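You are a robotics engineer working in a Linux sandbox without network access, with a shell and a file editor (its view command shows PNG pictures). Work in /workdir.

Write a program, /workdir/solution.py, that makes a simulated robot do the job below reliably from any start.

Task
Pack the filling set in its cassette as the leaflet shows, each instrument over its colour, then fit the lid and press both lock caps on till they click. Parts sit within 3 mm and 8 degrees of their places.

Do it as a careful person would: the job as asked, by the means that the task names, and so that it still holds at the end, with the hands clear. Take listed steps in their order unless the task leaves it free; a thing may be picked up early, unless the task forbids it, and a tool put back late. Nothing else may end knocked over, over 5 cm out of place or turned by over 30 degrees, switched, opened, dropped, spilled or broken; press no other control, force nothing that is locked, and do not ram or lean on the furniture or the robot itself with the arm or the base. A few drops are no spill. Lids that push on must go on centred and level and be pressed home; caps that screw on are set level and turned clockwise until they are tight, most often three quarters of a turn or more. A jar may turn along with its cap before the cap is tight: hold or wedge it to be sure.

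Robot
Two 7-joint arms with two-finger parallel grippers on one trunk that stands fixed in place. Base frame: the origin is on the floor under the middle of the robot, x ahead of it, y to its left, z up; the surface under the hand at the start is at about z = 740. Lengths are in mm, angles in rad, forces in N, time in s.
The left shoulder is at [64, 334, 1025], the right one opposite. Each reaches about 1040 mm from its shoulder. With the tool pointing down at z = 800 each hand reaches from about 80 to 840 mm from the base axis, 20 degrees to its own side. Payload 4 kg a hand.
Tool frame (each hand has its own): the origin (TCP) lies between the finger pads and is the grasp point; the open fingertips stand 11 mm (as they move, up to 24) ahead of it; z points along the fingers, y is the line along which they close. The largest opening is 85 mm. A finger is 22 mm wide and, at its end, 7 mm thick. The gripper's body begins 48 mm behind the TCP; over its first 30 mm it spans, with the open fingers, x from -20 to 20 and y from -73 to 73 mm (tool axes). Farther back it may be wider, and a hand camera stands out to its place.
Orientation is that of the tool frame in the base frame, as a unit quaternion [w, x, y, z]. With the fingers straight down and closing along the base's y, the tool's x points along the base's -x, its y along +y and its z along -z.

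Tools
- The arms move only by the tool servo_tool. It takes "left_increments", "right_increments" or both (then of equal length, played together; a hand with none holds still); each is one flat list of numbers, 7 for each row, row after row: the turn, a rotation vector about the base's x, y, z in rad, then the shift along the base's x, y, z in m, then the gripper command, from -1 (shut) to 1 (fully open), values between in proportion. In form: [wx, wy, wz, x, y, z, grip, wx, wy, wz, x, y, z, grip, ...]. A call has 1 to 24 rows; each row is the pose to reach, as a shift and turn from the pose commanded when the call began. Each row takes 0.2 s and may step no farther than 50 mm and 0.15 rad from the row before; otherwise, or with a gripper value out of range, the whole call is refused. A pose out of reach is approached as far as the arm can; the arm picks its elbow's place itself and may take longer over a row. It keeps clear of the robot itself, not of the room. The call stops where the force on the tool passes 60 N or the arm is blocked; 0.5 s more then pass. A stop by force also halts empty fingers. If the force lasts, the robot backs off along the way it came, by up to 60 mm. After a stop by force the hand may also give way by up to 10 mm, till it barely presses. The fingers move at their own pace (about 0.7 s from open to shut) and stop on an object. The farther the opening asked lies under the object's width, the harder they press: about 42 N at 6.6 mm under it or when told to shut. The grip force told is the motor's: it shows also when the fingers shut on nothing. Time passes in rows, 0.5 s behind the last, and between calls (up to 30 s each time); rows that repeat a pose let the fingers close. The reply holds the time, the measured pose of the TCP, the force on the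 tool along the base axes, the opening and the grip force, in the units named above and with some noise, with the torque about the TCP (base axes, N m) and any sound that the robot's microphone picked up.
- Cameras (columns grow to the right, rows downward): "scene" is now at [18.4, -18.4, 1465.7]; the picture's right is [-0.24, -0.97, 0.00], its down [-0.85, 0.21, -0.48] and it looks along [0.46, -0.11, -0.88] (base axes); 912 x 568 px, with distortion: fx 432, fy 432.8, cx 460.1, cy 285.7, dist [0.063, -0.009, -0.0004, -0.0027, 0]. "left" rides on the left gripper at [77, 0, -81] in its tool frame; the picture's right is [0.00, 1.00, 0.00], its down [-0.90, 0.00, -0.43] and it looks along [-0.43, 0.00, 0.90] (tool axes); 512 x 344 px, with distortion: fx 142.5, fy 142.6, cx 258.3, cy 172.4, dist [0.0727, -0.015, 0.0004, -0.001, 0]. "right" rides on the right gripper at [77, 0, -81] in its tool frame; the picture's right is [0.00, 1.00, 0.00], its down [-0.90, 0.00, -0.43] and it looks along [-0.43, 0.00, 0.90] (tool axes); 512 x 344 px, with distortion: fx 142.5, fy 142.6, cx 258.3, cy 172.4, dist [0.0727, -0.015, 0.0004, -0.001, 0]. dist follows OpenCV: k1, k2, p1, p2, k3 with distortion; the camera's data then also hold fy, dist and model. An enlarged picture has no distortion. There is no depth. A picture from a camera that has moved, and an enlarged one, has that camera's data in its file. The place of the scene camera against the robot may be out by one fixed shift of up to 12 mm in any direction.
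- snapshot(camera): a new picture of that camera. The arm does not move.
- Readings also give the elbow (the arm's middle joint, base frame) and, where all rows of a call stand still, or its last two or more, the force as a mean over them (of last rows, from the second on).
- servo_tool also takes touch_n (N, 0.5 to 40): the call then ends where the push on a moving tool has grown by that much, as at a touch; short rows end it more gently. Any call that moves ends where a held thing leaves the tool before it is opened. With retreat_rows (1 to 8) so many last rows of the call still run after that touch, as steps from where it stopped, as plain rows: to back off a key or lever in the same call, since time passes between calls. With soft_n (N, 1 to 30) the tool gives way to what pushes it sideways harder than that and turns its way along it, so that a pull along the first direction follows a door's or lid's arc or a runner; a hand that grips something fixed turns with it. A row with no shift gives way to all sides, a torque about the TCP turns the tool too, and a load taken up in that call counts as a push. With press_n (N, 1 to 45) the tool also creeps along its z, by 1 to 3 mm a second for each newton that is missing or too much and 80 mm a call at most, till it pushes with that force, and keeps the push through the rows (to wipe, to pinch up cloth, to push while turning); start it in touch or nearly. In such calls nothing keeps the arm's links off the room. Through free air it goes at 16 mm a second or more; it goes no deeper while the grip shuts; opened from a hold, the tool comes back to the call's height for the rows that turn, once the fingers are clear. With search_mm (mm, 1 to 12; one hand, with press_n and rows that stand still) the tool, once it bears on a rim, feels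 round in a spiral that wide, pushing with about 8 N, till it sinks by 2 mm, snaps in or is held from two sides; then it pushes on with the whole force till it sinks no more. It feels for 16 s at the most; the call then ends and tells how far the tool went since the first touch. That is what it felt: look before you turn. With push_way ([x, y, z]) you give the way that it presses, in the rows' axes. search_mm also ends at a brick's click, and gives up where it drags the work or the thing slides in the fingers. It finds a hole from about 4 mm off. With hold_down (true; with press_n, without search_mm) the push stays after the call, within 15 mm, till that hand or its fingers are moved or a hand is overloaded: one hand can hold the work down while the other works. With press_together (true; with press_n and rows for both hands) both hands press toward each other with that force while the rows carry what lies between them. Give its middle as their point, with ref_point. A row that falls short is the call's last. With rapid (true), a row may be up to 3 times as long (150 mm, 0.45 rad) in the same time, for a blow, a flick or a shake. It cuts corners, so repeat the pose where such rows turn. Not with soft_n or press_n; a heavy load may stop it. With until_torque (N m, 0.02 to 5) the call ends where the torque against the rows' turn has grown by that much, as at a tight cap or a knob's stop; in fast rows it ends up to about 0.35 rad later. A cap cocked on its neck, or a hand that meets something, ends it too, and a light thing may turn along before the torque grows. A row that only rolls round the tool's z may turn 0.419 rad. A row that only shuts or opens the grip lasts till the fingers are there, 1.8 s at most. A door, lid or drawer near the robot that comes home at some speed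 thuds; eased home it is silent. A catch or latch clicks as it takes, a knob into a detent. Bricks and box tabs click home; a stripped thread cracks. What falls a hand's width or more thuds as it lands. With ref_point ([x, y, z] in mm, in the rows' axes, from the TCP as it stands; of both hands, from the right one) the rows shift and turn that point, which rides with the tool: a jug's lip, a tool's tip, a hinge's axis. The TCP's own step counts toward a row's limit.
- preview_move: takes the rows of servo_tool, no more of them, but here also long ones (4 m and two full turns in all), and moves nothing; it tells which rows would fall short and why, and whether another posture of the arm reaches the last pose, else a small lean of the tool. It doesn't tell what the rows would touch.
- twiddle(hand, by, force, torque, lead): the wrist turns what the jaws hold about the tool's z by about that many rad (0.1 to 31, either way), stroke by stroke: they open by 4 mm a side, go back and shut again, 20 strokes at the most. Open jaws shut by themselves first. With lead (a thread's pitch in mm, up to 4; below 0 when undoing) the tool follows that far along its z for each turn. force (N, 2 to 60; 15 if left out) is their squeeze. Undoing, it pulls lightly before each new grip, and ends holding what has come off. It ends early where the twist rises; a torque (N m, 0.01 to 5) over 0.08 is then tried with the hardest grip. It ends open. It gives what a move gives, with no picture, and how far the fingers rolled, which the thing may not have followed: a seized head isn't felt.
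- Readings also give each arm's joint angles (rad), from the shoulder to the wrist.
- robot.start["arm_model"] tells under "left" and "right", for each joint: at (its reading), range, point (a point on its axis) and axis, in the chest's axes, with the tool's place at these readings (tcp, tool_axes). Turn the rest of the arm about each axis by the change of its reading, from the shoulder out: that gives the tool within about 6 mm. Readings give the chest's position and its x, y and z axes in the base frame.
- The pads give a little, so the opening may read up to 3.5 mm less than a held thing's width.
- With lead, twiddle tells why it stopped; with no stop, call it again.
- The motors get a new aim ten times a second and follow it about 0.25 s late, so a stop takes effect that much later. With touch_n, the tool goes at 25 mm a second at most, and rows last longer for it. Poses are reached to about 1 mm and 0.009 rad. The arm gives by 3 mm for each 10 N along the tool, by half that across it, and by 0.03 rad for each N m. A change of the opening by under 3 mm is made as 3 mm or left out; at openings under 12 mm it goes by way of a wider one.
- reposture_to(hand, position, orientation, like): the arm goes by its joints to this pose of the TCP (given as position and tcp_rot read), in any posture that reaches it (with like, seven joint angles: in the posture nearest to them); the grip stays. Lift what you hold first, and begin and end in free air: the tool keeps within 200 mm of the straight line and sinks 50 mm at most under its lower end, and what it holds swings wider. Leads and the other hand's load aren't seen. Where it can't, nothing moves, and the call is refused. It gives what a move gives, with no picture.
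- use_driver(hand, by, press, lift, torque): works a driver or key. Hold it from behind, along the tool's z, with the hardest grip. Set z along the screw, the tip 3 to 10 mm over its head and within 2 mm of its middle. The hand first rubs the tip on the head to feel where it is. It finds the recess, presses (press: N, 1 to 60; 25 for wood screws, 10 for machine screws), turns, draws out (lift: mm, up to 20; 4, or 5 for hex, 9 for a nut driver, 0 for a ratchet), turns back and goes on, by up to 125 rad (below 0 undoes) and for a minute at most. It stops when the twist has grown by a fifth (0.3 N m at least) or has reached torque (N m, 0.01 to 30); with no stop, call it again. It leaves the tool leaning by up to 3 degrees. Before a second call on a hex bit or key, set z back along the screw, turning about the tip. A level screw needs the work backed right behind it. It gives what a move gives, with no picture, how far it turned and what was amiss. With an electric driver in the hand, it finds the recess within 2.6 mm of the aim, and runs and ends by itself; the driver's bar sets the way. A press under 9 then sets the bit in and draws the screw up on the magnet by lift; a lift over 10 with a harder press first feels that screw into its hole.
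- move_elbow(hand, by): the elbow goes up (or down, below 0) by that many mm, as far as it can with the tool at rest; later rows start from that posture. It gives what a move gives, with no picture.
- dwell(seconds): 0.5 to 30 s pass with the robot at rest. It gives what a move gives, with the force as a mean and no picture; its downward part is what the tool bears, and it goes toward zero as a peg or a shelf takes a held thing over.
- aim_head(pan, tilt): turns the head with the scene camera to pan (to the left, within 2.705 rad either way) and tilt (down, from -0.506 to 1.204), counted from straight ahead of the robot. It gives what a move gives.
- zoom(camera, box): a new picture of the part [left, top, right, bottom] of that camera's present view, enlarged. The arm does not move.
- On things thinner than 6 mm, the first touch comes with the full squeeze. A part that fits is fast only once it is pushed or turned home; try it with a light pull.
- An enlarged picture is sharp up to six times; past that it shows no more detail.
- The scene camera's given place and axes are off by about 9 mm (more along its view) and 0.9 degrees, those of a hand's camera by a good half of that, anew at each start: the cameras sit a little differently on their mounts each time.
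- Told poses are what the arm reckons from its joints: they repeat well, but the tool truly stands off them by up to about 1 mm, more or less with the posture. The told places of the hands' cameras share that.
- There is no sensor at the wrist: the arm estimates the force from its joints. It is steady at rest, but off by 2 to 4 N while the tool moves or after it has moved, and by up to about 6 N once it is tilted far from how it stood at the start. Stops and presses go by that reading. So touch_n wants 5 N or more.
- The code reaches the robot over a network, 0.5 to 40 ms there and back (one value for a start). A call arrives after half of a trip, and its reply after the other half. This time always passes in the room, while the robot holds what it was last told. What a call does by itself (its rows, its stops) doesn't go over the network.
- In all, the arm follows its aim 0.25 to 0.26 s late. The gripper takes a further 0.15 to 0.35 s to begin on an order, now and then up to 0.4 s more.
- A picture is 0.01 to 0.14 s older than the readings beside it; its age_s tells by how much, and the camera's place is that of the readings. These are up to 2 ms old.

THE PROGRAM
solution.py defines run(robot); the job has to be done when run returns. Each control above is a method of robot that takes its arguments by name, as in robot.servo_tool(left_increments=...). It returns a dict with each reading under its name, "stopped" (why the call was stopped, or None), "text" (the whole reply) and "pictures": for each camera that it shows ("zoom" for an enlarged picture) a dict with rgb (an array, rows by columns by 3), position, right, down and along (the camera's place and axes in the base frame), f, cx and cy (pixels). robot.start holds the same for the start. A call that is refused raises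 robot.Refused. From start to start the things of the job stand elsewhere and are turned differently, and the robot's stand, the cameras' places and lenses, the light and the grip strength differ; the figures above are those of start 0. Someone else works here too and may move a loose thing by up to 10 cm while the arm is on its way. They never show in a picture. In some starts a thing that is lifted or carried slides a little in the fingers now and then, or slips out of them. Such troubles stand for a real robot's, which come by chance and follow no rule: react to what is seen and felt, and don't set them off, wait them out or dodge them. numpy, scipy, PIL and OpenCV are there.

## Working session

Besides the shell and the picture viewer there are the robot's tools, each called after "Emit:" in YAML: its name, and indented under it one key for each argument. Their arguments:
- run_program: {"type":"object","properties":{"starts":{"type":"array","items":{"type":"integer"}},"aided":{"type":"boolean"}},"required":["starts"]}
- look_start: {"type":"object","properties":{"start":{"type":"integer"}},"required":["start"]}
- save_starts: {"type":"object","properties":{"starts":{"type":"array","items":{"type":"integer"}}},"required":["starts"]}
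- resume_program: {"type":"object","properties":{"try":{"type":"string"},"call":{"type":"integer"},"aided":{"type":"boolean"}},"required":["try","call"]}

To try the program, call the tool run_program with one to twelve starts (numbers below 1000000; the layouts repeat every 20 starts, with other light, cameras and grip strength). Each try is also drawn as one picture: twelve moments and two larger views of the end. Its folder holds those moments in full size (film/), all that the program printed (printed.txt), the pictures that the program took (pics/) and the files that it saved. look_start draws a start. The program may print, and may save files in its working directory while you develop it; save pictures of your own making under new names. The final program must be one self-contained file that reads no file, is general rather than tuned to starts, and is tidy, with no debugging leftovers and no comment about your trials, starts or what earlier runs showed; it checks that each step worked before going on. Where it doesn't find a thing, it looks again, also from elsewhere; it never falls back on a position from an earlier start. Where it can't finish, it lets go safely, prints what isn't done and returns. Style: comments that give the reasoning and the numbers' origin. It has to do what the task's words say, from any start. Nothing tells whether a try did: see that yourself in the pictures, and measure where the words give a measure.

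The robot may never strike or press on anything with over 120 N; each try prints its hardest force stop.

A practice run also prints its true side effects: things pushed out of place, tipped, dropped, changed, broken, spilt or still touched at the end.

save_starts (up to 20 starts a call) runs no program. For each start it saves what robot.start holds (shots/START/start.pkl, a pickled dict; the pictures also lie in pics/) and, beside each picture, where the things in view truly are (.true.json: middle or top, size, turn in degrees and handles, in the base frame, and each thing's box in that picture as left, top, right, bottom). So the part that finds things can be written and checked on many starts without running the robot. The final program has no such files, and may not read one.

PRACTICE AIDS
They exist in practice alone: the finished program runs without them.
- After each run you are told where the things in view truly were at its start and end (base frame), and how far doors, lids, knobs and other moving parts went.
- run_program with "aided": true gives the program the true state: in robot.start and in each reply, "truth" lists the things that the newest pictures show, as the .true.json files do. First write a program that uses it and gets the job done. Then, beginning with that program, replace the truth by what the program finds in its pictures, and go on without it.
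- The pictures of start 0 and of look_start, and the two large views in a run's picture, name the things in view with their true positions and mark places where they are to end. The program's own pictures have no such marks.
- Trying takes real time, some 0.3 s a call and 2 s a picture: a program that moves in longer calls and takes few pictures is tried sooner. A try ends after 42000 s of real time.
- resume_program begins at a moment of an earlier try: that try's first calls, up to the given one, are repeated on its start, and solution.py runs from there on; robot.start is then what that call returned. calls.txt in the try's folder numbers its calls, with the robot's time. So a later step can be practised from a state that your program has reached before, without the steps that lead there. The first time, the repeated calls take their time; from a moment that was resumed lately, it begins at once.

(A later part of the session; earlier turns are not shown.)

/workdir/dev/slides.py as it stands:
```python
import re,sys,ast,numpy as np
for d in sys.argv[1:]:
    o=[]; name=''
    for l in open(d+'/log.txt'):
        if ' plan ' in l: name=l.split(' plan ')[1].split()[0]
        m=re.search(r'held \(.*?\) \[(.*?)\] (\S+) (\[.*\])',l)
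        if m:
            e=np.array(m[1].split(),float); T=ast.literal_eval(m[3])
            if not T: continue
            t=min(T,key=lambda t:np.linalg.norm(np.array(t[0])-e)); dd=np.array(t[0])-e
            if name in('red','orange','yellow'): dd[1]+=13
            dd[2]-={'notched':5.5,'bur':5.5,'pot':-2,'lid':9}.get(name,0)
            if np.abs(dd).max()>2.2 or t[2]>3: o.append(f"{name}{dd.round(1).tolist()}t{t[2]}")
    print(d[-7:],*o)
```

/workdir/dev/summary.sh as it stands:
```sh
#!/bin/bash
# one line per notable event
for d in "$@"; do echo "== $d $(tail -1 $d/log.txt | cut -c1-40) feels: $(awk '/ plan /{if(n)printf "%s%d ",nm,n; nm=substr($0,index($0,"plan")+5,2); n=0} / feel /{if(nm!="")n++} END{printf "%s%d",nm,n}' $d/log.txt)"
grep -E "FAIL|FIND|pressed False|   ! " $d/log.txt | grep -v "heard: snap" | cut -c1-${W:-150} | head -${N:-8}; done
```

Emit:
run_program:
  starts: [81,88,94,97,99,90]
  aided: true

```text
start 81: the program ran to its end; ended at 400 s after 320 calls; force stops 0; side effects: none; picture: runs/015_start81/film.png
truly, at the start (base frame, mm): small bur holder middle [320.0, 125.0, 762.0], turned 171.0 degrees; small steel pot middle [243.0, 4.0, 756.0], turned 150.0 degrees; indicator card middle [291.0, -100.0, 762.0], turned -90.0 degrees; notched rack middle [338.0, 20.0, 759.0], turned 0.0 degrees; notched rack middle [288.0, 20.0, 759.0], turned 0.0 degrees; red handled mirror middle [361.0, -291.0, 763.0], turned -90.0 degrees; orange handled probe middle [451.0, -290.0, 763.0], turned -90.0 degrees; yellow handled probe middle [540.0, -289.0, 763.0], turned -90.0 degrees; green handled excavator middle [316.0, -277.0, 763.0], turned -90.0 degrees; blue handled plugger middle [496.0, -277.0, 763.0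], turned -90.0 degrees; purple handled burnisher middle [406.0, -277.0, 763.0], turned -90.0 degrees; slotted steel lid middle [470.0, 264.0, 760.0], turned -92.0 degrees; lock cap middle [287.0, 264.0, 757.0], turned -105.0 degrees; lock cap middle [281.0, 174.0, 757.0], turned 37.0 degrees; filling set cassette middle [474.0, -35.0, 771.0], turned -90.0 degrees; leaflet middle [702.0, -39.0, 873.0], turned -91.0 degrees
truly, at the end (base frame, mm): small bur holder middle [320.0, 125.0, 762.0], turned 171.0 degrees; small steel pot middle [242.0, 4.0, 756.0], turned 150.0 degrees; indicator card middle [291.0, -100.0, 762.0], turned -90.0 degrees; notched rack middle [458.0, 7.0, 762.0], turned -90.0 degrees; notched rack middle [458.0, -77.0, 762.0], turned -90.0 degrees; red handled mirror middle [356.0, -107.0, 755.0], turned -91.0 degrees; orange handled probe middle [451.0, -290.0, 763.0], turned -90.0 degrees; yellow handled probe middle [540.0, -289.0, 763.0], turned -90.0 degrees; green handled excavator middle [316.0, -277.0, 763.0], turned -90.0 degrees; blue handled plugger middle [496.0, -277.0, 763.0], turned -90.0 degrees; purple handled burnisher middle [406.0, -277.0, 763.0], turned -90.0 degrees; slotted steel lid middle [470.0, 264.0, 760.0], turned -92.0 degrees; lock cap middle [287.0, 264.0, 757.0], turned -105.0 degrees; lock cap middle [281.0, 174.0, 757.0], turned 37.0 degrees; orange t-shirt middle [725.0, 370.0, 779.0], its own corners (two of the hem, then the upper outer ends) [[644.0, 375.0, 746.0], [720.0, 393.0, 745.0], [741.0, 272.0, 745.0], [664.0, 443.0, 747.0]], the middle of its top edge [817.0, 318.0, 746.0], 17% lying open; linen tub middle [716.0, 360.0, 782.0], turned -90.0 degrees
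Stopped: the red instrument can't be gripped where it lies
Not done: red instrument, orange instrument, yellow instrument, green instrument, blue instrument, purple instrument, card, pot, bur holder, lid, lock cap, lock cap

start 88: the program ran to its end; ended at 649 s after 524 calls; force stops 0; side effects: none; picture: runs/015_start88/film.png
truly, at the start (base frame, mm): small bur holder middle [375.0, -157.0, 762.0], turned -135.0 degrees; small steel pot middle [293.0, -153.0, 756.0], turned -33.0 degrees; indicator card middle [341.0, -150.0, 762.0], turned -90.0 degrees; notched rack middle [388.0, -30.0, 759.0], turned 0.0 degrees; notched rack middle [338.0, -30.0, 759.0], turned 0.0 degrees; red handled mirror middle [411.0, -341.0, 763.0], turned -90.0 degrees; orange handled probe middle [501.0, -340.0, 763.0], turned -90.0 degrees; yellow handled probe middle [590.0, -340.0, 763.0], turned -90.0 degrees; green handled excavator middle [366.0, -327.0, 763.0], turned -90.0 degrees; blue handled plugger middle [546.0, -327.0, 763.0], turned -90.0 degrees; purple handled burnisher middle [456.0, -327.0, 763.0], turned -90.0 degrees; slotted steel lid middle [499.0, 153.0, 760.0], turned 0.0 degrees; lock cap middle [341.0, 171.0, 757.0], turned 101.0 degrees; lock cap middle [351.0, 122.0, 757.0], turned -63.0 degrees; filling set cassette middle [524.0, -85.0, 771.0], turned -90.0 degrees; work board middle [466.0, -85.0, 751.0], turned -90.0 degrees
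truly, at the end (base frame, mm): small bur holder middle [601.0, -29.0, 765.0], turned -90.0 degrees; small steel pot middle [602.0, -148.0, 765.0], turned 145.0 degrees; indicator card middle [601.0, -91.0, 765.0], turned -90.0 degrees; notched rack middle [510.0, -126.0, 762.0], turned -90.0 degrees; notched rack middle [509.0, -42.0, 762.0], turned -90.0 degrees; red handled mirror middle [450.0, -99.0, 766.0], turned -90.0 degrees; orange handled probe middle [474.0, -98.0, 766.0], turned -90.0 degrees; yellow handled probe middle [496.0, -97.0, 766.0], turned -90.0 degrees; green handled excavator middle [521.0, -85.0, 766.0], turned -90.0 degrees; blue handled plugger middle [545.0, -85.0, 766.0], turned -90.0 degrees; purple handled burnisher middle [569.0, -85.0, 766.0], turned -90.0 degrees; slotted steel lid middle [524.0, -85.0, 790.0], turned -90.0 degrees; lock cap middle [524.0, 26.0, 791.0], turned 71.0 degrees; lock cap middle [524.0, -196.0, 791.0], turned -93.0 degrees; orange t-shirt middle [775.0, 320.0, 779.0], its own corners (two of the hem, then the upper outer ends) [[694.0, 325.0, 746.0], [770.0, 343.0, 745.0], [791.0, 222.0, 745.0], [714.0, 393.0, 747.0]], the middle of its top edge [867.0, 267.0, 746.0], 17% lying open; linen tub middle [766.0, 310.0, 782.0], turned -90.0 degrees
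The set is packed and locked.

start 94: the program ran to its end; ended at 921 s after 697 calls; force stops 0; side effects: none; picture: runs/015_start94/film.png
truly, at the start (base frame, mm): small bur holder middle [425.0, -53.0, 762.0], turned -5.0 degrees; small steel pot middle [317.0, -135.0, 751.0], turned 82.0 degrees; indicator card middle [391.0, -50.0, 762.0], turned -90.0 degrees; notched rack middle [438.0, 70.0, 759.0], turned 0.0 degrees; notched rack middle [388.0, 70.0, 759.0], turned 0.0 degrees; red handled mirror middle [461.0, -241.0, 763.0], turned -90.0 degrees; orange handled probe middle [551.0, -240.0, 763.0], turned -90.0 degrees; yellow handled probe middle [640.0, -239.0, 763.0], turned -90.0 degrees; green handled excavator middle [416.0, -227.0, 763.0], turned -90.0 degrees; blue handled plugger middle [596.0, -227.0, 763.0], turned -90.0 degrees; purple handled burnisher middle [506.0, -227.0, 763.0], turned -90.0 degrees; slotted steel lid middle [549.0, 253.0, 760.0], turned 0.0 degrees; lock cap middle [405.0, 268.0, 757.0], turned 89.0 degrees; lock cap middle [392.0, 183.0, 757.0], turned 47.0 degrees; filling set cassette middle [574.0, 15.0, 771.0], turned -90.0 degrees; work board middle [516.0, 15.0, 751.0], turned -90.0 degrees
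truly, at the end (base frame, mm): small bur holder middle [651.0, 71.0, 765.0], turned 90.0 degrees; small steel pot middle [650.0, -48.0, 765.0], turned -142.0 degrees; indicator card middle [650.0, 10.0, 765.0], turned -90.0 degrees; notched rack middle [558.0, -27.0, 762.0], turned -90.0 degrees; notched rack middle [558.0, 58.0, 762.0], turned -90.0 degrees; red handled mirror middle [499.0, 1.0, 766.0], turned -90.0 degrees; orange handled probe middle [523.0, 2.0, 766.0], turned -90.0 degrees; yellow handled probe middle [545.0, 3.0, 766.0], turned -90.0 degrees; green handled excavator middle [570.0, 16.0, 766.0], turned -90.0 degrees; blue handled plugger middle [594.0, 15.0, 766.0], turned -90.0 degrees; purple handled burnisher middle [618.0, 15.0, 766.0], turned -90.0 degrees; slotted steel lid middle [574.0, 16.0, 790.0], turned -90.0 degrees; lock cap middle [574.0, 127.0, 791.0], turned 61.0 degrees; lock cap middle [573.0, -95.0, 791.0], turned 46.0 degrees; orange t-shirt middle [825.0, 420.0, 779.0], its own corners (two of the hem, then the upper outer ends) [[744.0, 425.0, 746.0], [820.0, 443.0, 745.0], [841.0, 322.0, 745.0], [764.0, 493.0, 747.0]], the middle of its top edge [917.0, 368.0, 746.0], 17% lying open; linen tub middle [816.0, 410.0, 782.0], turned -90.0 degrees
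The set is packed and locked.

start 97: the program ran to its end; ended at 758 s after 533 calls; force stops 0; side effects: none; picture: runs/015_start97/film.png
truly, at the start (base frame, mm): small bur holder middle [444.0, -139.0, 762.0], turned 11.0 degrees; small steel pot middle [325.0, 10.0, 751.0], turned 87.0 degrees; indicator card middle [391.0, -100.0, 762.0], turned -90.0 degrees; notched rack middle [438.0, 20.0, 759.0], turned 0.0 degrees; notched rack middle [388.0, 20.0, 759.0], turned 0.0 degrees; red handled mirror middle [461.0, -291.0, 763.0], turned -90.0 degrees; orange handled probe middle [551.0, -290.0, 763.0], turned -90.0 degrees; yellow handled probe middle [640.0, -289.0, 763.0], turned -90.0 degrees; green handled excavator middle [416.0, -277.0, 763.0], turned -90.0 degrees; blue handled plugger middle [596.0, -277.0, 763.0], turned -90.0 degrees; purple handled burnisher middle [506.0, -277.0, 763.0], turned -90.0 degrees; slotted steel lid middle [549.0, 203.0, 760.0], turned 0.0 degrees; lock cap middle [401.0, 248.0, 757.0], turned -26.0 degrees; lock cap middle [402.0, 149.0, 757.0], turned 36.0 degrees; work board middle [516.0, -35.0, 751.0], turned -90.0 degrees; filling set cassette middle [574.0, -35.0, 771.0], turned -90.0 degrees
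truly, at the end (base frame, mm): small bur holder middle [444.0, -139.0, 762.0], turned 11.0 degrees; small steel pot middle [374.0, 4.0, 762.0], turned 72.0 degrees; indicator card middle [651.0, -40.0, 765.0], turned -90.0 degrees; notched rack middle [559.0, -76.0, 762.0], turned 90.0 degrees; notched rack middle [559.0, 7.0, 762.0], turned 90.0 degrees; red handled mirror middle [499.0, -49.0, 766.0], turned -90.0 degrees; orange handled probe middle [523.0, -48.0, 766.0], turned -90.0 degrees; yellow handled probe middle [546.0, -47.0, 766.0], turned -90.0 degrees; green handled excavator middle [571.0, -35.0, 766.0], turned -90.0 degrees; blue handled plugger middle [595.0, -34.0, 766.0], turned -90.0 degrees; purple handled burnisher middle [619.0, -36.0, 766.0], turned -90.0 degrees; slotted steel lid middle [549.0, 203.0, 760.0], turned 0.0 degrees; lock cap middle [401.0, 248.0, 757.0], turned -26.0 degrees; lock cap middle [402.0, 149.0, 757.0], turned 36.0 degrees; work board middle [516.0, -35.0, 751.0], turned -90.0 degrees; filling set cassette middle [574.0, -34.0, 771.0], turned -90.0 degrees
Stopped: the pot won't go into its place
Not done: pot, bur holder, lid, lock cap, lock cap

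start 99: the program ran to its end; ended at 688 s after 553 calls; force stops 0; side effects: none; picture: runs/015_start99/film.png
truly, at the start (base frame, mm): small bur holder middle [541.0, -100.0, 762.0], turned -90.0 degrees; small steel pot middle [653.0, -189.0, 762.0], turned 66.0 degrees; indicator card middle [491.0, -100.0, 762.0], turned -90.0 degrees; notched rack middle [538.0, 20.0, 759.0], turned 0.0 degrees; notched rack middle [488.0, 20.0, 759.0], turned 0.0 degrees; red handled mirror middle [561.0, -291.0, 763.0], turned -90.0 degrees; orange handled probe middle [651.0, -290.0, 763.0], turned -90.0 degrees; yellow handled probe middle [740.0, -289.0, 763.0], turned -90.0 degrees; green handled excavator middle [516.0, -277.0, 763.0], turned -90.0 degrees; blue handled plugger middle [696.0, -277.0, 763.0], turned -90.0 degrees; purple handled burnisher middle [606.0, -277.0, 763.0], turned -90.0 degrees; slotted steel lid middle [646.0, 226.0, 760.0], turned 179.0 degrees; lock cap middle [490.0, 257.0, 757.0], turned -130.0 degrees; lock cap middle [479.0, 184.0, 757.0], turned -136.0 degrees; work board middle [616.0, -35.0, 751.0], turned -90.0 degrees; filling set cassette middle [674.0, -35.0, 771.0], turned -90.0 degrees
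truly, at the end (base frame, mm): small bur holder middle [750.0, 21.0, 765.0], turned -90.0 degrees; small steel pot middle [750.0, -98.0, 765.0], turned 1.0 degrees; indicator card middle [751.0, -41.0, 765.0], turned -90.0 degrees; notched rack middle [659.0, -76.0, 762.0], turned -90.0 degrees; notched rack middle [659.0, 8.0, 762.0], turned -90.0 degrees; red handled mirror middle [599.0, -49.0, 766.0], turned -90.0 degrees; orange handled probe middle [623.0, -49.0, 766.0], turned -90.0 degrees; yellow handled probe middle [645.0, -47.0, 766.0], turned -90.0 degrees; green handled excavator middle [670.0, -35.0, 766.0], turned -90.0 degrees; blue handled plugger middle [695.0, -35.0, 766.0], turned -90.0 degrees; purple handled burnisher middle [719.0, -34.0, 766.0], turned -90.0 degrees; slotted steel lid middle [674.0, -35.0, 790.0], turned 90.0 degrees; lock cap middle [674.0, -145.0, 791.0], turned -69.0 degrees; lock cap middle [674.0, 77.0, 791.0], turned -140.0 degrees
The set is packed and locked.

start 90: the program ran to its end; ended at 352 s after 209 calls; force stops 0; side effects: none; picture: runs/015_start90/film.png
truly, at the start (base frame, mm): small bur holder middle [341.0, -100.0, 762.0], turned -90.0 degrees; small steel pot middle [226.0, -160.0, 751.0], turned -91.0 degrees; indicator card middle [291.0, -100.0, 762.0], turned -90.0 degrees; notched rack middle [338.0, 20.0, 759.0], turned 0.0 degrees; notched rack middle [288.0, 20.0, 759.0], turned 0.0 degrees; red handled mirror middle [361.0, -291.0, 763.0], turned -90.0 degrees; orange handled probe middle [451.0, -290.0, 763.0], turned -90.0 degrees; yellow handled probe middle [540.0, -289.0, 763.0], turned -90.0 degrees; green handled excavator middle [316.0, -277.0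, 763.0], turned -90.0 degrees; blue handled plugger middle [496.0, -277.0, 763.0], turned -90.0 degrees; purple handled burnisher middle [406.0, -277.0, 763.0], turned -90.0 degrees; slotted steel lid middle [449.0, 203.0, 760.0], turned 0.0 degrees; lock cap middle [288.0, 235.0, 757.0], turned -90.0 degrees; lock cap middle [288.0, 165.0, 757.0], turned -90.0 degrees; filling set cassette middle [474.0, -35.0, 771.0], turned -90.0 degrees; work board middle [416.0, -35.0, 751.0], turned -90.0 degrees
truly, at the end (base frame, mm): small bur holder middle [341.0, -100.0, 762.0], turned -90.0 degrees; small steel pot middle [226.0, -160.0, 751.0], turned -91.0 degrees; indicator card middle [291.0, -100.0, 762.0], turned -90.0 degrees; notched rack middle [459.0, -77.0, 762.0], turned -90.0 degrees; notched rack middle [334.0, 29.0, 756.0], turned -23.0 degrees; red handled mirror middle [361.0, -291.0, 763.0], turned -90.0 degrees; orange handled probe middle [451.0, -290.0, 763.0], turned -90.0 degrees; yellow handled probe middle [540.0, -289.0, 763.0], turned -90.0 degrees; green handled excavator middle [316.0, -277.0, 763.0], turned -90.0 degrees; blue handled plugger middle [496.0, -277.0, 763.0], turned -90.0 degrees; purple handled burnisher middle [406.0, -277.0, 763.0], turned -90.0 degrees; slotted steel lid middle [449.0, 203.0, 760.0], turned 0.0 degrees; lock cap middle [288.0, 235.0, 757.0], turned -90.0 degrees; lock cap middle [288.0, 165.0, 757.0], turned -90.0 degrees; orange t-shirt middle [725.0, 370.0, 779.0], its own corners (two of the hem, then the upper outer ends) [[644.0, 375.0, 746.0], [720.0, 393.0, 745.0], [741.0, 272.0, 745.0], [664.0, 443.0, 747.0]], the middle of its top edge [817.0, 318.0, 746.0], 17% lying open; linen tub middle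 [716.0, 360.0, 782.0], turned -90.0 degrees
Stopped: the notched rack is not to be seen
Not done: notched rack, red instrument, orange instrument, yellow instrument, green instrument, blue instrument, purple instrument, card, pot, bur holder, lid, lock cap, lock cap
```

```bash
cd /workdir && N=5 dev/summary.sh runs/015_start{88,94,99}; python dev/slides.py runs/015_*; echo; sed -n '/plan red/,$p' runs/015_start81/log.txt | grep -v "  true\|inspect" | cut -c1-140 | head -24; echo; sed -n '/packed notched/,$p' runs/015_start90/log.txt | grep -v "inspect" | cut -c1-140 | head -24; grep -n "grip\|plan" runs/015_start90/log.txt | head -8 | cut -c1-120
```

```text
== runs/015_start88 [ 524  649.5] end 1156s feels: no5 no1 re3 or1 ye1 gr1 bl1 pu1 ca2 po1 bu1 li1 lo3 lo3
[  90  174.9] FIND pot (-224.4,-67.5,-4.2|-174.2 t32) [([-231, -68, 6], -33.0, 33)]
== runs/015_start94 [ 697  921.4] end 1467s feels: no1 no1 re1 or1 ye1 gr1 bl1 pu1 ca3 po1 po1 po1 bu2 po19 li1 lo3 lo3
[ 420  593.0] FIND pot (77.2,-63.2,7.0|-0.0 t0) [([76, -63, 15], -137.0, 0)]
[ 512  690.2] LOWER FAILED pot 21.2
[ 571  776.6] FIND pot (76.6,-63.8,2.5|0.0 t0) [([76, -63, 15], -142.0, 0)]
== runs/015_start99 [ 553  688.4] end 1208s feels: no4 no3 re1 or1 ye1 gr1 bl1 pu1 ca2 po1 bu3 li1 lo3 lo3
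[ 179  249.8] TAKE FAILED red instrument
[ 183  252.7] FIND red instrument (-110.6,-242.6,13.0|-90.0 t0) [([-113, -256, 13], -90.0, 0)]
[ 435  551.4] FIND pot (77.0,-63.6,2.5|0.0 t0) [([76, -63, 15], 1.0, 0)]
start81
start88 red[1.1, -1.3, 0.1]t5
start90
start94 yellow[-3.3, 0.2, -1.0]t1 purple[-2.3, -0.2, -0.4]t0 card[-2.2, 1.5, 0.0]t1 pot[-3.8, 1.3, -4.1]t0
start97
start99 notched[-2.4, 1.2, 0.9]t0 notched[-2.6, 1.4, -0.6]t0 yellow[-2.7, -0.1, -1.1]t0 pot[-2.2, 1.6, -0.1]t0

[ 175  263.4] plan red instrument right (-112.9,-241.6,13.0|-90.0 t0) (-75.0,0.0,15.0|-90.0 t0) w 9 lean 20 20
[ 177  267.7]    follow #38 0.85 (-112.9,-241.6,13.0|-90.0 t0) -> (-111.3,-242.5,13.0|-89.8 t0)
[ 179  269.9]    follow #39 0.82 (-111.3,-242.5,13.0|-89.8 t0) -> (-111.4,-242.9,13.0|-89.8 t0)
[ 181  273.2]    grip 0 9.9 44.7
[ 184  276.9]    follow #40 0.83 (0.0,0.0,0.0|-0.0 t0) -> (0.7,-0.1,0.0|-0.0 t0)
[ 184  276.9]      inhand 0.76 [0.1, 0.6, 0.1, 0.0, -0.0, 0.0] slid 0.83 [-0.1, 0.6, 3.1, -0.0, -2.4, 0.0]
[ 184  276.9]      held (-75.8,0.4,64.5|-89.6 t0) [-75.8   0.4  64.5] 9.9 [([-76, -13, 64], -90.0, 1)]
[ 192  284.5]    feel 2.65 off [0.45 0.52] lag 2.65 F [-0.6, -2.0, 6.8] w 9.5
[ 201  291.9]    feel 2.35 off [0.05 0.02] lag 2.35 F [-1.4, -1.7, 6.2] w 9.5
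[ 208  297.8]    feel 6.35 off [1.55 0.82] lag 2.35 F [1.1, 0.6, 5.8] w 9.5
[ 217  305.2]    feel 2.55 off [0.26 0.22] lag 2.55 F [-0.4, -1.9, 4.9] w 9.1
[ 226  312.6]    feel 2.55 off [ 0.15 -0.18] lag 2.55 F [-1.7, -1.9, 6.4] w 9.1
[ 235  320.0]    feel 2.35 off [0.26 0.13] lag 2.35 F [0.4, -0.9, 6.7] w 9.5
[ 241  325.2]    feel 8.05 off [ 0.96 -0.18] lag 2.05 F [3.6, 0.0, 5.6] w 9.1
[ 250  332.6]    feel 2.65 off [-0.15 -0.18] lag 2.65 F [-0.4, -0.1, 5.0] w 9.1
[ 256  337.8]    feel 7.45 off [0.85 0.02] lag 1.45 F [2.3, -0.9, 3.6] w 9.1
[ 265  345.1]    feel 2.35 off [-0.04  0.02] lag 2.35 F [1.0, -0.2, 6.5] w 9.1
[ 274  352.5]    feel 2.45 off [-0.06  0.22] lag 2.45 F [-0.1, 0.5, 4.8] w 9.1
[ 283  359.9]    feel 2.45 off [-0.64  0.52] lag 2.45 F [1.9, -0.8, 7.6] w 9.1
[ 292  367.3]    feel 2.45 off [ 0.86 -0.18] lag 2.45 F [3.2, -0.8, 9.9] w 9.5
[ 301  374.8]    feel 2.35 off [-0.26 -0.28] lag 2.35 F [-1.0, -1.1, 6.5] w 9.1
[ 308  380.7]    feel 6.05 off [ 1.04 -0.08] lag 2.05 F [1.0, -0.9, 4.1] w 9.1
[ 309  381.9] LOWER FAILED red instrument 9.1
[ 311  384.2]    ! servo_tool stopped in row 4 (right hand): the held thing left the tool; the commanded pose is now the measured one ['stop

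[ 159  244.6] packed notched rack (-15.7,-41.8,2.5|0.1 t0)
[ 160  244.6] plan notched rack right (-185.8,55.0,0.0|89.9 t0) (-15.0,42.0,2.5|-0.0 t0) w 12 lean 0 0
[ 162  253.3]    follow #33 0.81 (-185.8,55.0,0.0|89.9 t0) -> (-186.2,54.8,0.0|89.9 t0)
[ 162  253.3]      true [([-15, -42, 12], -90.0, 0), ([-186, 55, 9], 0.0, 0)]
[ 164  255.4]    follow #34 0.79 (-186.2,54.8,0.0|89.9 t0) -> (-186.0,54.7,0.0|90.0 t0)
[ 164  255.4]      true [([-15, -42, 12], -90.0, 0), ([-186, 55, 9], 0.0, 0)]
[ 166  258.9]    grip 0 11.5 24.1
[ 168  262.3]    ! servo_tool stopped in row 7 (right hand): the held thing left the tool; the commanded pose is now the measured one ['stop
[ 168  262.3]    MOVE FAILED [-77.15   5.77   0.43] [-0.    0.35 40.87] [0.965, 0.621, 0.234, 1.716, -0.188, 0.831, 0.068]
[ 168  262.3] LOWER FAILED notched rack 0.0
[ 169  263.4]    grip 15.5 16.0 0.1
[ 185  297.9]    spot #40 notched rack ['0.38(14.7,37.5,7.0|-0.1 t0)', '0.33(-22.2,34.5,20.0|-0.1 t0)']
[ 209  352.2] end 795s
53:[  97  184.3] plan notched rack right (-135.7,55.3,0.0|89.9 t0) (-15.0,-42.0,2.5|-0.0 t0) w 12 lean 0 0
58:[ 103  193.6]    grip 0 11.5 24.0
67:[ 148  234.6]    grip 15.5 15.7 0.1
70:[ 152  237.0] plan notched rack right (-39.8,-41.9,2.5|0.1 t0) (-15.0,-42.0,2.5|-0.0 t0) w 12 lean 0 0
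78:[ 160  244.6] plan notched rack right (-185.8,55.0,0.0|89.9 t0) (-15.0,42.0,2.5|-0.0 t0) w 12 lean 0 0
83:[ 166  258.9]    grip 0 11.5 24.1
87:[ 169  263.4]    grip 15.5 16.0 0.1
```

```bash
cd /workdir && sed -n '/packed card/,$p' runs/015_start97/log.txt | grep -v "inspect\|spot\|feel" | cut -c1-150 | head -42
```

```text
[ 430  523.7] packed card (77.8,-5.4,2.5|-90.1 t0)
[ 432  538.5] plan pot left (-237.2,44.7,1.0|177.9 t90) (-200.9,37.1,0.0|-120.0 t0) w 22 lean 45 45
[ 433  542.4]    ! servo_tool stopped in row 1 (left hand): the arm was blocked (upper arm on something outside); the commanded pose is now the measur
[ 433  542.4]    MOVE FAILED [182.29 363.63 117.31] [-1.46 45.01  7.52] [-0.778, 0.538, -0.993, 1.737, 0.492, 1.14, -0.466]
[ 434  544.1]    ! move_elbow None ['the left upper arm leant on something, up to 5 N', 'stops so far: 1']
[ 435  545.8]    ! servo_tool None ['stops so far: 1']
[ 435  545.8] TAKE FAILED pot
[ 436  549.1]    ! servo_tool None ['stops so far: 1']
[ 437  551.2]    ! move_elbow None ['stops so far: 1']
[ 439  552.5]    ! servo_tool None ['stops so far: 1']
[ 441  559.4]    ! servo_tool None ['stops so far: 1']
[ 443  560.7]    ! servo_tool None ['stops so far: 1']
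[ 444  560.7] FIND pot (-236.7,44.2,1.0|178.0 t90) [([-249, 45, 1], 87.0, 90)]
[ 445  560.7] plan pot left (-236.7,44.2,1.0|178.0 t90) (-200.9,37.1,0.0|-120.0 t0) w 22 lean 45 45
[ 446  579.1]    ! servo_tool None ['stops so far: 1']
[ 447  579.1]    follow #68 0.66 (-236.7,44.2,1.0|178.0 t90) -> (-236.6,43.7,1.0|177.5 t90)
[ 447  579.1]      true [([-249, 45, 1], 87.0, 90)]
[ 448  582.1]    ! servo_tool None ['stops so far: 1']
[ 449  582.1]    follow #69 0.63 (-236.6,43.7,1.0|177.5 t90) -> (-236.9,43.5,1.0|177.3 t90)
[ 449  582.1]      true [([-249, 45, 1], 87.0, 90)]
[ 450  584.3]    ! servo_tool None ['stops so far: 1']
[ 451  585.4]    ! servo_tool None ['stops so far: 1']
[ 451  585.4]    grip 0 21.6 28.3
[ 452  587.1]    ! servo_tool None ['stops so far: 1']
[ 453  592.0]    ! servo_tool None ['stops so far: 1']
[ 454  593.6]    ! move_elbow None ['stops so far: 1']
[ 455  596.3]    ! servo_tool None ['stops so far: 1']
[ 456  597.0]    ! servo_tool None ['stops so far: 1']
[ 457  597.7]    ! servo_tool None ['stops so far: 1']
[ 458  598.4]    ! servo_tool None ['stops so far: 1']
[ 459  599.1]    ! servo_tool None ['stops so far: 1']
[ 460  599.8]    ! servo_tool None ['stops so far: 1']
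[ 461  600.5]    ! servo_tool None ['stops so far: 1']
[ 462  601.2]    ! servo_tool None ['stops so far: 1']
[ 463  602.0]    ! servo_tool None ['stops so far: 1']
[ 464  603.1]    ! servo_tool None ['stops so far: 1']
[ 465  604.0]    ! servo_tool None ['stops so far: 1']
[ 465  604.0]    grip 25.5 25.6 0.0
[ 466  605.3]    ! servo_tool None ['the left upper arm leant on something, up to 23 N', 'stops so far: 1']
[ 466  605.3]    MOVE FAILED [-3.7  -4.13 -0.2 ] [ 0.01  0.25 -0.52] [-0.393, 1.274, -1.147, 1.815, -2.683, -0.71, 1.384]
[ 467  607.0]    ! servo_tool stopped in row 3 (left hand): the arm was blocked; the commanded pose is now the measured one ['the left upper arm leant
[ 467  607.0]    MOVE FAILED [-9.5  -7.4  -7.81] [-0.37  0.67 -1.04] [-0.377, 1.213, -1.161, 1.819, -2.766, -0.735, 1.407]
```

```bash
cd /workdir && ls && wc -l src/* && cat src/1_geometry.py src/2_parts.py
```

```text
build.sh
dev
pics
runs
shots
solution.py
src
start0
t1.py
t2.py
t3.py
t4.py
t5.py
t6.py
t_true.py
  220 src/1_geometry.py
  160 src/2_parts.py
  336 src/3_vision.py
  191 src/4_arm.py
   82 src/5_plan.py
  322 src/6_job.py
 1311 total
"""Pack the filling set in its cassette, fit the lid and press on both lock caps.

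Every part has a small model made of convex solids. The hand cameras find a part by the edges of its
model, and the same solids tell the planner where the fingers have room.

Lengths are in mm and angles in degrees. Poses are 4 x 4 matrices in the cassette's frame: its origin is
on the board under the cassette's middle, x points away from the robot and z up. Each arm keeps its own
measure of that frame, so that the errors of its joints cancel between what it sees and what it does.
"""
import itertools
from collections import defaultdict, namedtuple
from functools import cached_property, lru_cache

import cv2
import numpy as np
from scipy.spatial import ConvexHull, KDTree
from scipy.spatial.transform import Rotation

X, Y, Z = np.eye(3)
SAME = np.eye(4)


# ---------------------------------------------------------------- poses

def shift(*offset):
    pose = np.eye(4)
    pose[:3, 3] = np.ravel(offset)
    return pose


def turn(axis, degrees):
    pose = np.eye(4)
    pose[:3, :3] = cv2.Rodrigues(np.radians(degrees) * np.asarray(axis, float))[0]
    return pose


def inverse(pose):
    return np.linalg.inv(pose)


def apply(pose, points):
    return np.asarray(points, float) @ pose[:3, :3].T + pose[:3, 3]


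def nudged(pose, change):
    """The pose after a shift (first three numbers) and a turn about its origin (last three)."""
    moved = turn(change[3:], 1) @ pose
    moved[:3, 3] = pose[:3, 3] + change[:3]
    return moved


def rotation_between(first, second):
    """The rotation vector, in degrees, that takes the first pose's axes to the second's."""
    return Rotation.from_matrix(second[:3, :3] @ first[:3, :3].T).as_rotvec(degrees=True)


def distance(first, second):
    return np.linalg.norm(first[:3, 3] - second[:3, 3])


def angle(first, second):
    """The angle between two directions."""
    return np.degrees(np.arctan2(np.linalg.norm(np.cross(first, second)), np.dot(first, second)))


def wrapped(degrees):
    return (degrees + 180) % 360 - 180


def yaw(pose):
    """The turn about the vertical of a pose whose y axis is about level."""
    return np.degrees(np.arctan2(-pose[0, 1], pose[1, 1]))


DOWN = turn(Y, 180)  # the tool pointing down, its camera on the robot's side


def heading(tool):
    """How far the tool is turned about the vertical from DOWN, whatever its lean."""
    _, _, z, w = Rotation.from_matrix((tool @ DOWN.T)[:3, :3]).as_quat()
    return np.degrees(2 * np.arctan2(z, w))


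# ---------------------------------------------------------------- shapes

def rectangle(x, y, length, width):
    return np.array([[-1, -1], [1, -1], [1, 1], [-1, 1]]) * [length / 2, width / 2] + [x, y]


def circle(radius, x=0.0, y=0.0):
    around = np.radians(np.arange(0, 360, 15))
    return radius * np.c_[np.cos(around), np.sin(around)] + [x, y]


def level(outline, *heights):
    """A flat outline at each of these heights: one gives a marking, two the corners of a prism."""
    return np.vstack([np.c_[outline, np.full(len(outline), z)] for z in heights])


def box(xs, ys, zs):
    return np.array(list(itertools.product(xs, ys, zs)), float)


MARKING, SLOT = -1, -2  # the owners of edges that belong to no solid


class Shape:
    """Convex solids and flat outlines on top of them, with points spread along all their edges.

    Slots are outlines, going counter-clockwise, that are darker inside. That tells their two sides apart.
    """

    def __init__(self, solids, markings=(), slots=(), pitch=3.0):
        self.corners = np.vstack(solids)
        self.middle = (solids[0].min(axis=0) + solids[0].max(axis=0)) / 2
        self.radius = np.linalg.norm(self.corners - self.middle, axis=1).max()
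        self.planes, edges = [], []
        for index, corners in enumerate(solids):
            hull = ConvexHull(corners)
            self.planes.append(np.unique(hull.equations.round(6), axis=0))
            normals = hull.equations[:, :3]
            for face, neighbours in enumerate(hull.neighbors):
                for opposite, other in enumerate(neighbours):
                    if other > face and normals[face] @ normals[other] < 0.9999:
                        ends = corners[np.delete(hull.simplices[face], opposite)]
                        edges.append((*ends, normals[face], normals[other], index))
        for kind, outlines in ((MARKING, markings), (SLOT, slots)):
            for outline in outlines:
                edges += [(a, b, Z, Z, kind) for a, b in zip(outline, np.roll(outline, 1, axis=0))]

        start, end, face_a, face_b, owner = map(np.array, zip(*edges))
        length = np.linalg.norm(end - start, axis=1)
        count = np.ceil(length / pitch).astype(int)
        edge = np.repeat(np.arange(len(edges)), count)
        share = np.concatenate([(np.arange(n) + 0.5) / n for n in count])
        self.points = start[edge] + share[:, None] * (end - start)[edge]
        self.tangents = ((end - start) / length[:, None])[edge]
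        self.lengths = (length / count)[edge]
        self.faces = face_a[edge], face_b[edge]
        self.owner = owner[edge]
        self.core = self.middle + 0.6 * (self.points[self.owner == 0] - self.middle)  # well inside the body
        # The facets of a round side (15 degrees apart) show as an edge only on the silhouette.
        self.crease = ((np.sum(face_a * face_b, axis=1) < 0.9) | (owner < 0))[edge]

    def gap(self, points):
        """About how far the nearest of these points is from the solids; below 0 is inside."""
        return min((points @ p[:, :3].T + p[:, 3]).max(axis=1).min(initial=np.inf) for p in self.planes)

    def hides(self, points, eye, grow=0.0, owner=None):
        """Which points the solids, grown by that much, hide from the eye."""
        hidden = np.zeros(len(points), bool)
        for index, planes in enumerate(self.planes):
            at_point = points @ planes[:, :3].T + planes[:, 3] - grow
            at_eye = planes[:, :3] @ eye + planes[:, 3] - grow
            crossing = at_point / (at_point - at_eye + 1e-9)
            enter = np.where(at_point > 0, np.where(at_eye < 0, crossing, 2), 0).max(axis=1)
            leave = np.where((at_point <= 0) & (at_eye > 0), crossing, 1).min(axis=1)
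            hidden |= (enter < leave) & (True if owner is None else owner != index)
        return hidden

    def seen_from(self, eye):
        """The indices of the edge points that show from this place in the shape's own frame."""
        front_a, front_b = (np.sum(face * (eye - self.points), axis=1) > 0 for face in self.faces)
        index = np.flatnonzero((front_a != front_b) | (front_a & self.crease))
        lifted = self.points[index] + 0.2 * Z * (self.owner[index, None] < 0)
        return index[~self.hides(lifted, eye, 0.05, self.owner[index])]


def clearance(shape, pose, things):
    """The gap between a shape and the nearest of these things, up to 5 mm."""
    least = 5.0
    own = apply(pose, np.vstack([shape.corners, shape.points]))
    low, high = own.min(axis=0) - least, own.max(axis=0) + least
    for thing, place in things:
        corners = apply(place, thing.corners)
        lower, upper = corners.min(axis=0) - 5, corners.max(axis=0) + 5
        if np.all((lower < high) & (upper > low)):
            points = apply(place, thing.points)
            points = points[np.all((points > low) & (points < high), axis=1)]
            inside = own[np.all((own > lower) & (own < upper), axis=1)]
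            least = min(least, shape.gap(apply(inverse(pose), points)), thing.gap(apply(inverse(place), inside)))
    return least


# ---------------------------------------------------------------- the gripper
# Sizes beyond those of the data sheet were measured in the hand cameras' pictures.

CAMERA = shift(77, 0, -81)  # in the tool frame
WRIST = np.array([0, 0, -309.5])  # the point where the three wrist axes meet, in the tool frame


def fingertip(opening):
    """How far the fingertips stand ahead of the TCP: each finger swings on a link 57.5 long."""
    return np.sqrt(57.5 ** 2 - (opening / 2 - 5.6) ** 2) - 33


def pads(opening):
    """The two finger pads: 22 wide, 6.5 thick and 37.5 long, with corners of radius 3.5 at the tip."""
    tip, inner = fingertip(opening), opening / 2
    profile = ((11, 37.5), (11, 3.5), (10.5, 1.75), (9.25, 0.5), (7.5, 0))
    pad = np.vstack([box((-x, x), (inner, inner + 6.5), [tip - back]) for x, back in profile])
    return [pad, pad * [1, -1, 1]]


@lru_cache(maxsize=None)
def gripper(opening, with_camera=True):
    tip, inner = fingertip(opening), opening / 2
    link = np.vstack([box((-6.4, 6.4), (inner + 6, inner + 11.9), [tip - 4.6]),
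                      box((-6.4, 6.4), (inner + 6, inner + 13.8), [tip - 9.6]),
                      box((-6.4, 6.4), (inner + 6, inner + 15), [tip - 37])])
    knuckle = np.vstack([box((-11, 11), (inner + 2, inner + 15), [tip - 37]),
                         box((-19, 19), (inner, inner + 25), [tip - 52]),
                         box((-20, 20), (inner / 3, min(inner + 55, 73)), [-62])])
    body = level(circle(46), -72, -200)
    camera = box((40, 94), (-48, 48), (-78, -120))
    mirror = [1, -1, 1]
    solids = [*pads(opening), link, link * mirror, knuckle, knuckle * mirror, body]
    return Shape(solids + [camera] * with_camera, pitch=50)


# ---------------------------------------------------------------- the set
# Sizes were measured in the hand cameras' pictures, and the seats read from the leaflet. A part's own
# frame has its origin under its middle, and x along its length.

FLOOR, RIM, PIN_Y, TABLE = 2.5, 30.0, 111.0, -10.0
COLOURS = ("red", "orange", "yellow", "green", "blue", "purple")
FIELD_X = -75 + 24 * np.arange(6)


def cassette_shape():
    solids = [box((-93, 93), (-98, 98), (0, FLOOR))]
    for side in (1, -1):
        solids += [box((side * 92.5, side * 95), (-100, 100), (0, RIM)),
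                   box((-95, 95), (side * 97.5, side * 100), (0, RIM)),
                   box((-12, 12), (side * 99, side * 122), (RIM - 2.5, RIM)),
                   np.vstack([level(circle(4, 0, side * PIN_Y), RIM, 39),
                              level(circle(2.2, 0, side * PIN_Y), 42)])]
    fields = [level(rectangle(x, 0, 16, 56), FLOOR) for x in FIELD_X]
    slots = [level(rectangle(x, side * y, 21.7, 3.7), FLOOR)
             for x in (-70, -35, 0, 35) for y in (60, 72, 84) for side in (1, -1)]
    return Shape(solids, fields, slots, pitch=7)


def rack_shape():
    solids = [box((-72.9, 72.9), (-6, 6), (0, 8))]
    for x in (-48, -24, 0, 24, 48):
        solids.append(np.vstack([level(rectangle(x, 0, 13.8, 12), 7, 16), level(rectangle(x, 0, 9.8, 12), 19)]))
    for side in (1, -1):
        solids.append(np.vstack([box((side * 65.1, side * 73), (-6, 6), (0, 16)),
                                 box((side * 67.1, side * 73), (-6, 6), [19])]))
    return Shape(solids)


def instrument_shape(colour):
    """The handle's middle is the origin; the only tip of a single-ended instrument is at +x."""
    solids = [np.vstack([level(circle(4.8), -51, 51), level(circle(3), -57, 57)]), level(circle(1), 56, 65)]
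    if colour in ("green", "blue", "purple"):
        solids.append(level(circle(1), -56, -65))
    solids = [corners[:, [2, 0, 1]] for corners in solids]
    if colour == "red":
        solids.append(level(circle(9.5, 74), -1, 1))
    return Shape(solids)


def holder_shape():
    sides, top = rectangle(0, 0, 40, 15.5), rectangle(0, 0, 38, 14.5)
    ends, top_ends = rectangle(0, 0, 37.5, 18), rectangle(0, 0, 36.5, 16)
    block = np.vstack([level(np.vstack([sides, ends]), 0, 13), level(np.vstack([top, top_ends]), 14)])
    burs = [np.vstack([level(circle(0.8, x), 13), level(circle(1.3, x), 22), [[x, 0, 25]]]) for x in range(-14, 15, 7)]
    return Shape([block, *burs], pitch=2)


def lid_shape():
    solids = [box((-100, 100), (-95, 95), (0, 3)), box((-27, 27), (-6, 6), (2, 21)),
              box((99, 122), (-12, 12), (0, 3)), box((-99, -122), (-12, 12), (0, 3))]
    slots = [level(rectangle(x, side * y, 3.8, 22), 3) for x in range(-84, 85, 12) for y in (14, 42, 70)
             for side in (1, -1) if y > 14 or abs(x) >= 48]
    return Shape(solids, slots=slots, pitch=11)


def pot_shape():
    foot = np.vstack([level(circle(9 + 2 * np.sin(t)), 2 - 2 * np.cos(t)) for t in np.linspace(0, np.pi, 9)])
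    return Shape([level(circle(11), 4.2, 24), foot], slots=[level(circle(8.5), 24)])


CASSETTE, RACK, HOLDER, LID, POT = cassette_shape(), rack_shape(), holder_shape(), lid_shape(), pot_shape()
CARD = Shape([box((-18, 18), (-0.9, 0.9), (0, 24))], pitch=2)
CAP = Shape([np.vstack([level(circle(9), 0, 14), level(circle(8), 15)])])

# What stays on the board when the card and the instruments are gone, in their frames.
CARD_STAND = Shape([box((-23, 23), (-5, 5), (0, 8))])
CRADLE = Shape([box((x - 4, x + 4), (-9, 9), (-13, 1)) for x in (-40, 40)])

# The low rims round the seats, taken as solid blocks.
RIMS = Shape([level(outline, FLOOR, 7) for outline in (
    rectangle(-15, -42, 150, 16), rectangle(-15, 42, 150, 16), rectangle(77, 56, 22, 44),
    rectangle(77, -6, 8, 44), circle(13, 77, -64))])

BOARD = np.array([[-218, -340], [102, 340]])  # two opposite corners
BENCH = np.array([[-272, -430], [120, 430]])  # the table, from its front edge to the leaflet
FURNITURE = Shape([box(*BOARD.T, (TABLE, 0)), box((BENCH[0, 0], 400), (-600, 600), (TABLE - 30, TABLE)),
                   np.vstack([box((118, 400), (-600, 600), [TABLE]), box((250, 400), (-600, 600), [255])])],
                  pitch=10)

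Hold = namedtuple("Hold", "tool width penalty")  # the tool's pose in the part's frame


def holds(width, height, depths, leans=range(-30, 31, 10), rolls=(0,), about=0):
    """Ways to pinch a part at that height, the fingertips reaching past it by a depth (the best first).

    The pads stay flat on the part when the tool leans about the line along which they close.
    """
    return [Hold(shift(0, 0, height) @ turn(Z, about) @ turn(X, roll) @ turn(Y, lean) @ turn(Z, flip) @ DOWN
                 @ shift(0, 0, depth - fingertip(width)), width, 0.25 * depths.index(depth))
            for depth, lean, roll, flip in itertools.product(depths, leans, rolls, (0, 180))]


def tipped(degrees, height, middle):
    """A round part tipped over that far, one way and the other, with its middle at that height."""
    return [shift(0, 0, height) @ turn(Y, way * degrees) @ shift(0, 0, -middle) for way in (1, -1)]


class Part:
    """A loose part.

    Its rests are the ways in which it can lie on a surface, and its spins the turns about its own z that
    make no difference to the packing. The axis, if any, is the one about which it is round.
    """

    def __init__(self, name, shape, colour, seat, ways, rests=(SAME,), spins=(0, 180), axis=None, stand=None):
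        self.name, self.shape, self.colour, self.seat = name, shape, colour, seat
        self.holds, self.rests, self.axis, self.stand = ways, rests, axis, stand
        self.spins = [turn(Z, spin) for spin in spins]
        self.pose, self.packed = None, False

    def middle(self, pose):
        return apply(pose, self.shape.middle)

    def levelled(self, pose):
        """The same pose of a round part, rolled about its axis till its y is level."""
        if self.axis is None:
            return pose
        up = Z @ pose[:3, :3]
        if self.axis is X:
            return pose @ turn(X, -np.degrees(np.arctan2(up[1], up[2])))
        return pose @ turn(Z, 180 + np.degrees(np.arctan2(up[1], up[0])) if up[2] < 0.999 else -yaw(pose))

    def unspun(self, pose, like):
        """The same pose of a round part, rolled about its axis till it is nearest to the other one."""
        if self.axis is None:
            return pose
        return pose @ turn(self.axis, rotation_between(pose, like) @ pose[:3, :3] @ self.axis)

    def apart(self, first, second):
        """How far two poses of the part differ, in mm and in degrees."""
        if self.axis is None:
            turned = min(np.linalg.norm(rotation_between(first @ spin, second)) for spin in self.spins)
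        else:
            turned = angle(first[:3, :3] @ self.axis, second[:3, :3] @ self.axis)
        return np.linalg.norm(self.middle(first) - self.middle(second)), turned


def filling_set():
    """The parts in the leaflet's order. The instruments and the card keep the way round that they have."""
    along_y, any_spin, steep = turn(Z, -90), range(0, 360, 30), range(-90, 91, 15)
    racks = [Part("notched rack", RACK, "grey", shift(-15, y, FLOOR), holds(12, 14, [6])) for y in (-42, 42)]
    instruments = [Part(colour + " instrument", instrument_shape(colour), colour, shift(x, 0, 15) @ along_y,
                        holds(9, 0, [3], (-15, 0, 15), range(-30, 31, 10)),
                        [shift(0, 0, 13), shift(0, 0, 4.5)], [0], X, CRADLE)
                   for colour, x in zip(COLOURS, FIELD_X)]
    card = Part("card", CARD, "grey", shift(77, -6, FLOOR) @ along_y, holds(1.8, 21, [2.5]),
                spins=[0], stand=CARD_STAND)
    pot = Part("pot", POT, "grey", shift(77, -64, FLOOR), holds(22, 14, [5, 3], steep),
               [SAME, *tipped(90, 11, 14), *tipped(32, 17.7, 14)], any_spin, Z)  # the last two: on the board's edge
    holder = Part("bur holder", HOLDER, "pink", shift(77, 56, FLOOR) @ along_y,
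                  holds(40, 11, [4, 1.5], about=90) + holds(18, 11, [4, 1.5]))
    lid = Part("lid", LID, "grey", shift(0, 0, RIM) @ along_y, holds(12, 13, [7]))
    caps = [Part("lock cap", CAP, "grey", shift(0, y, 35), holds(18, 9, [5, 3], steep),
                 [SAME, *tipped(90, 9, 7.5)], any_spin, Z) for y in (-PIN_Y, PIN_Y)]
    return [*racks, *instruments, card, pot, holder], lid, caps
```

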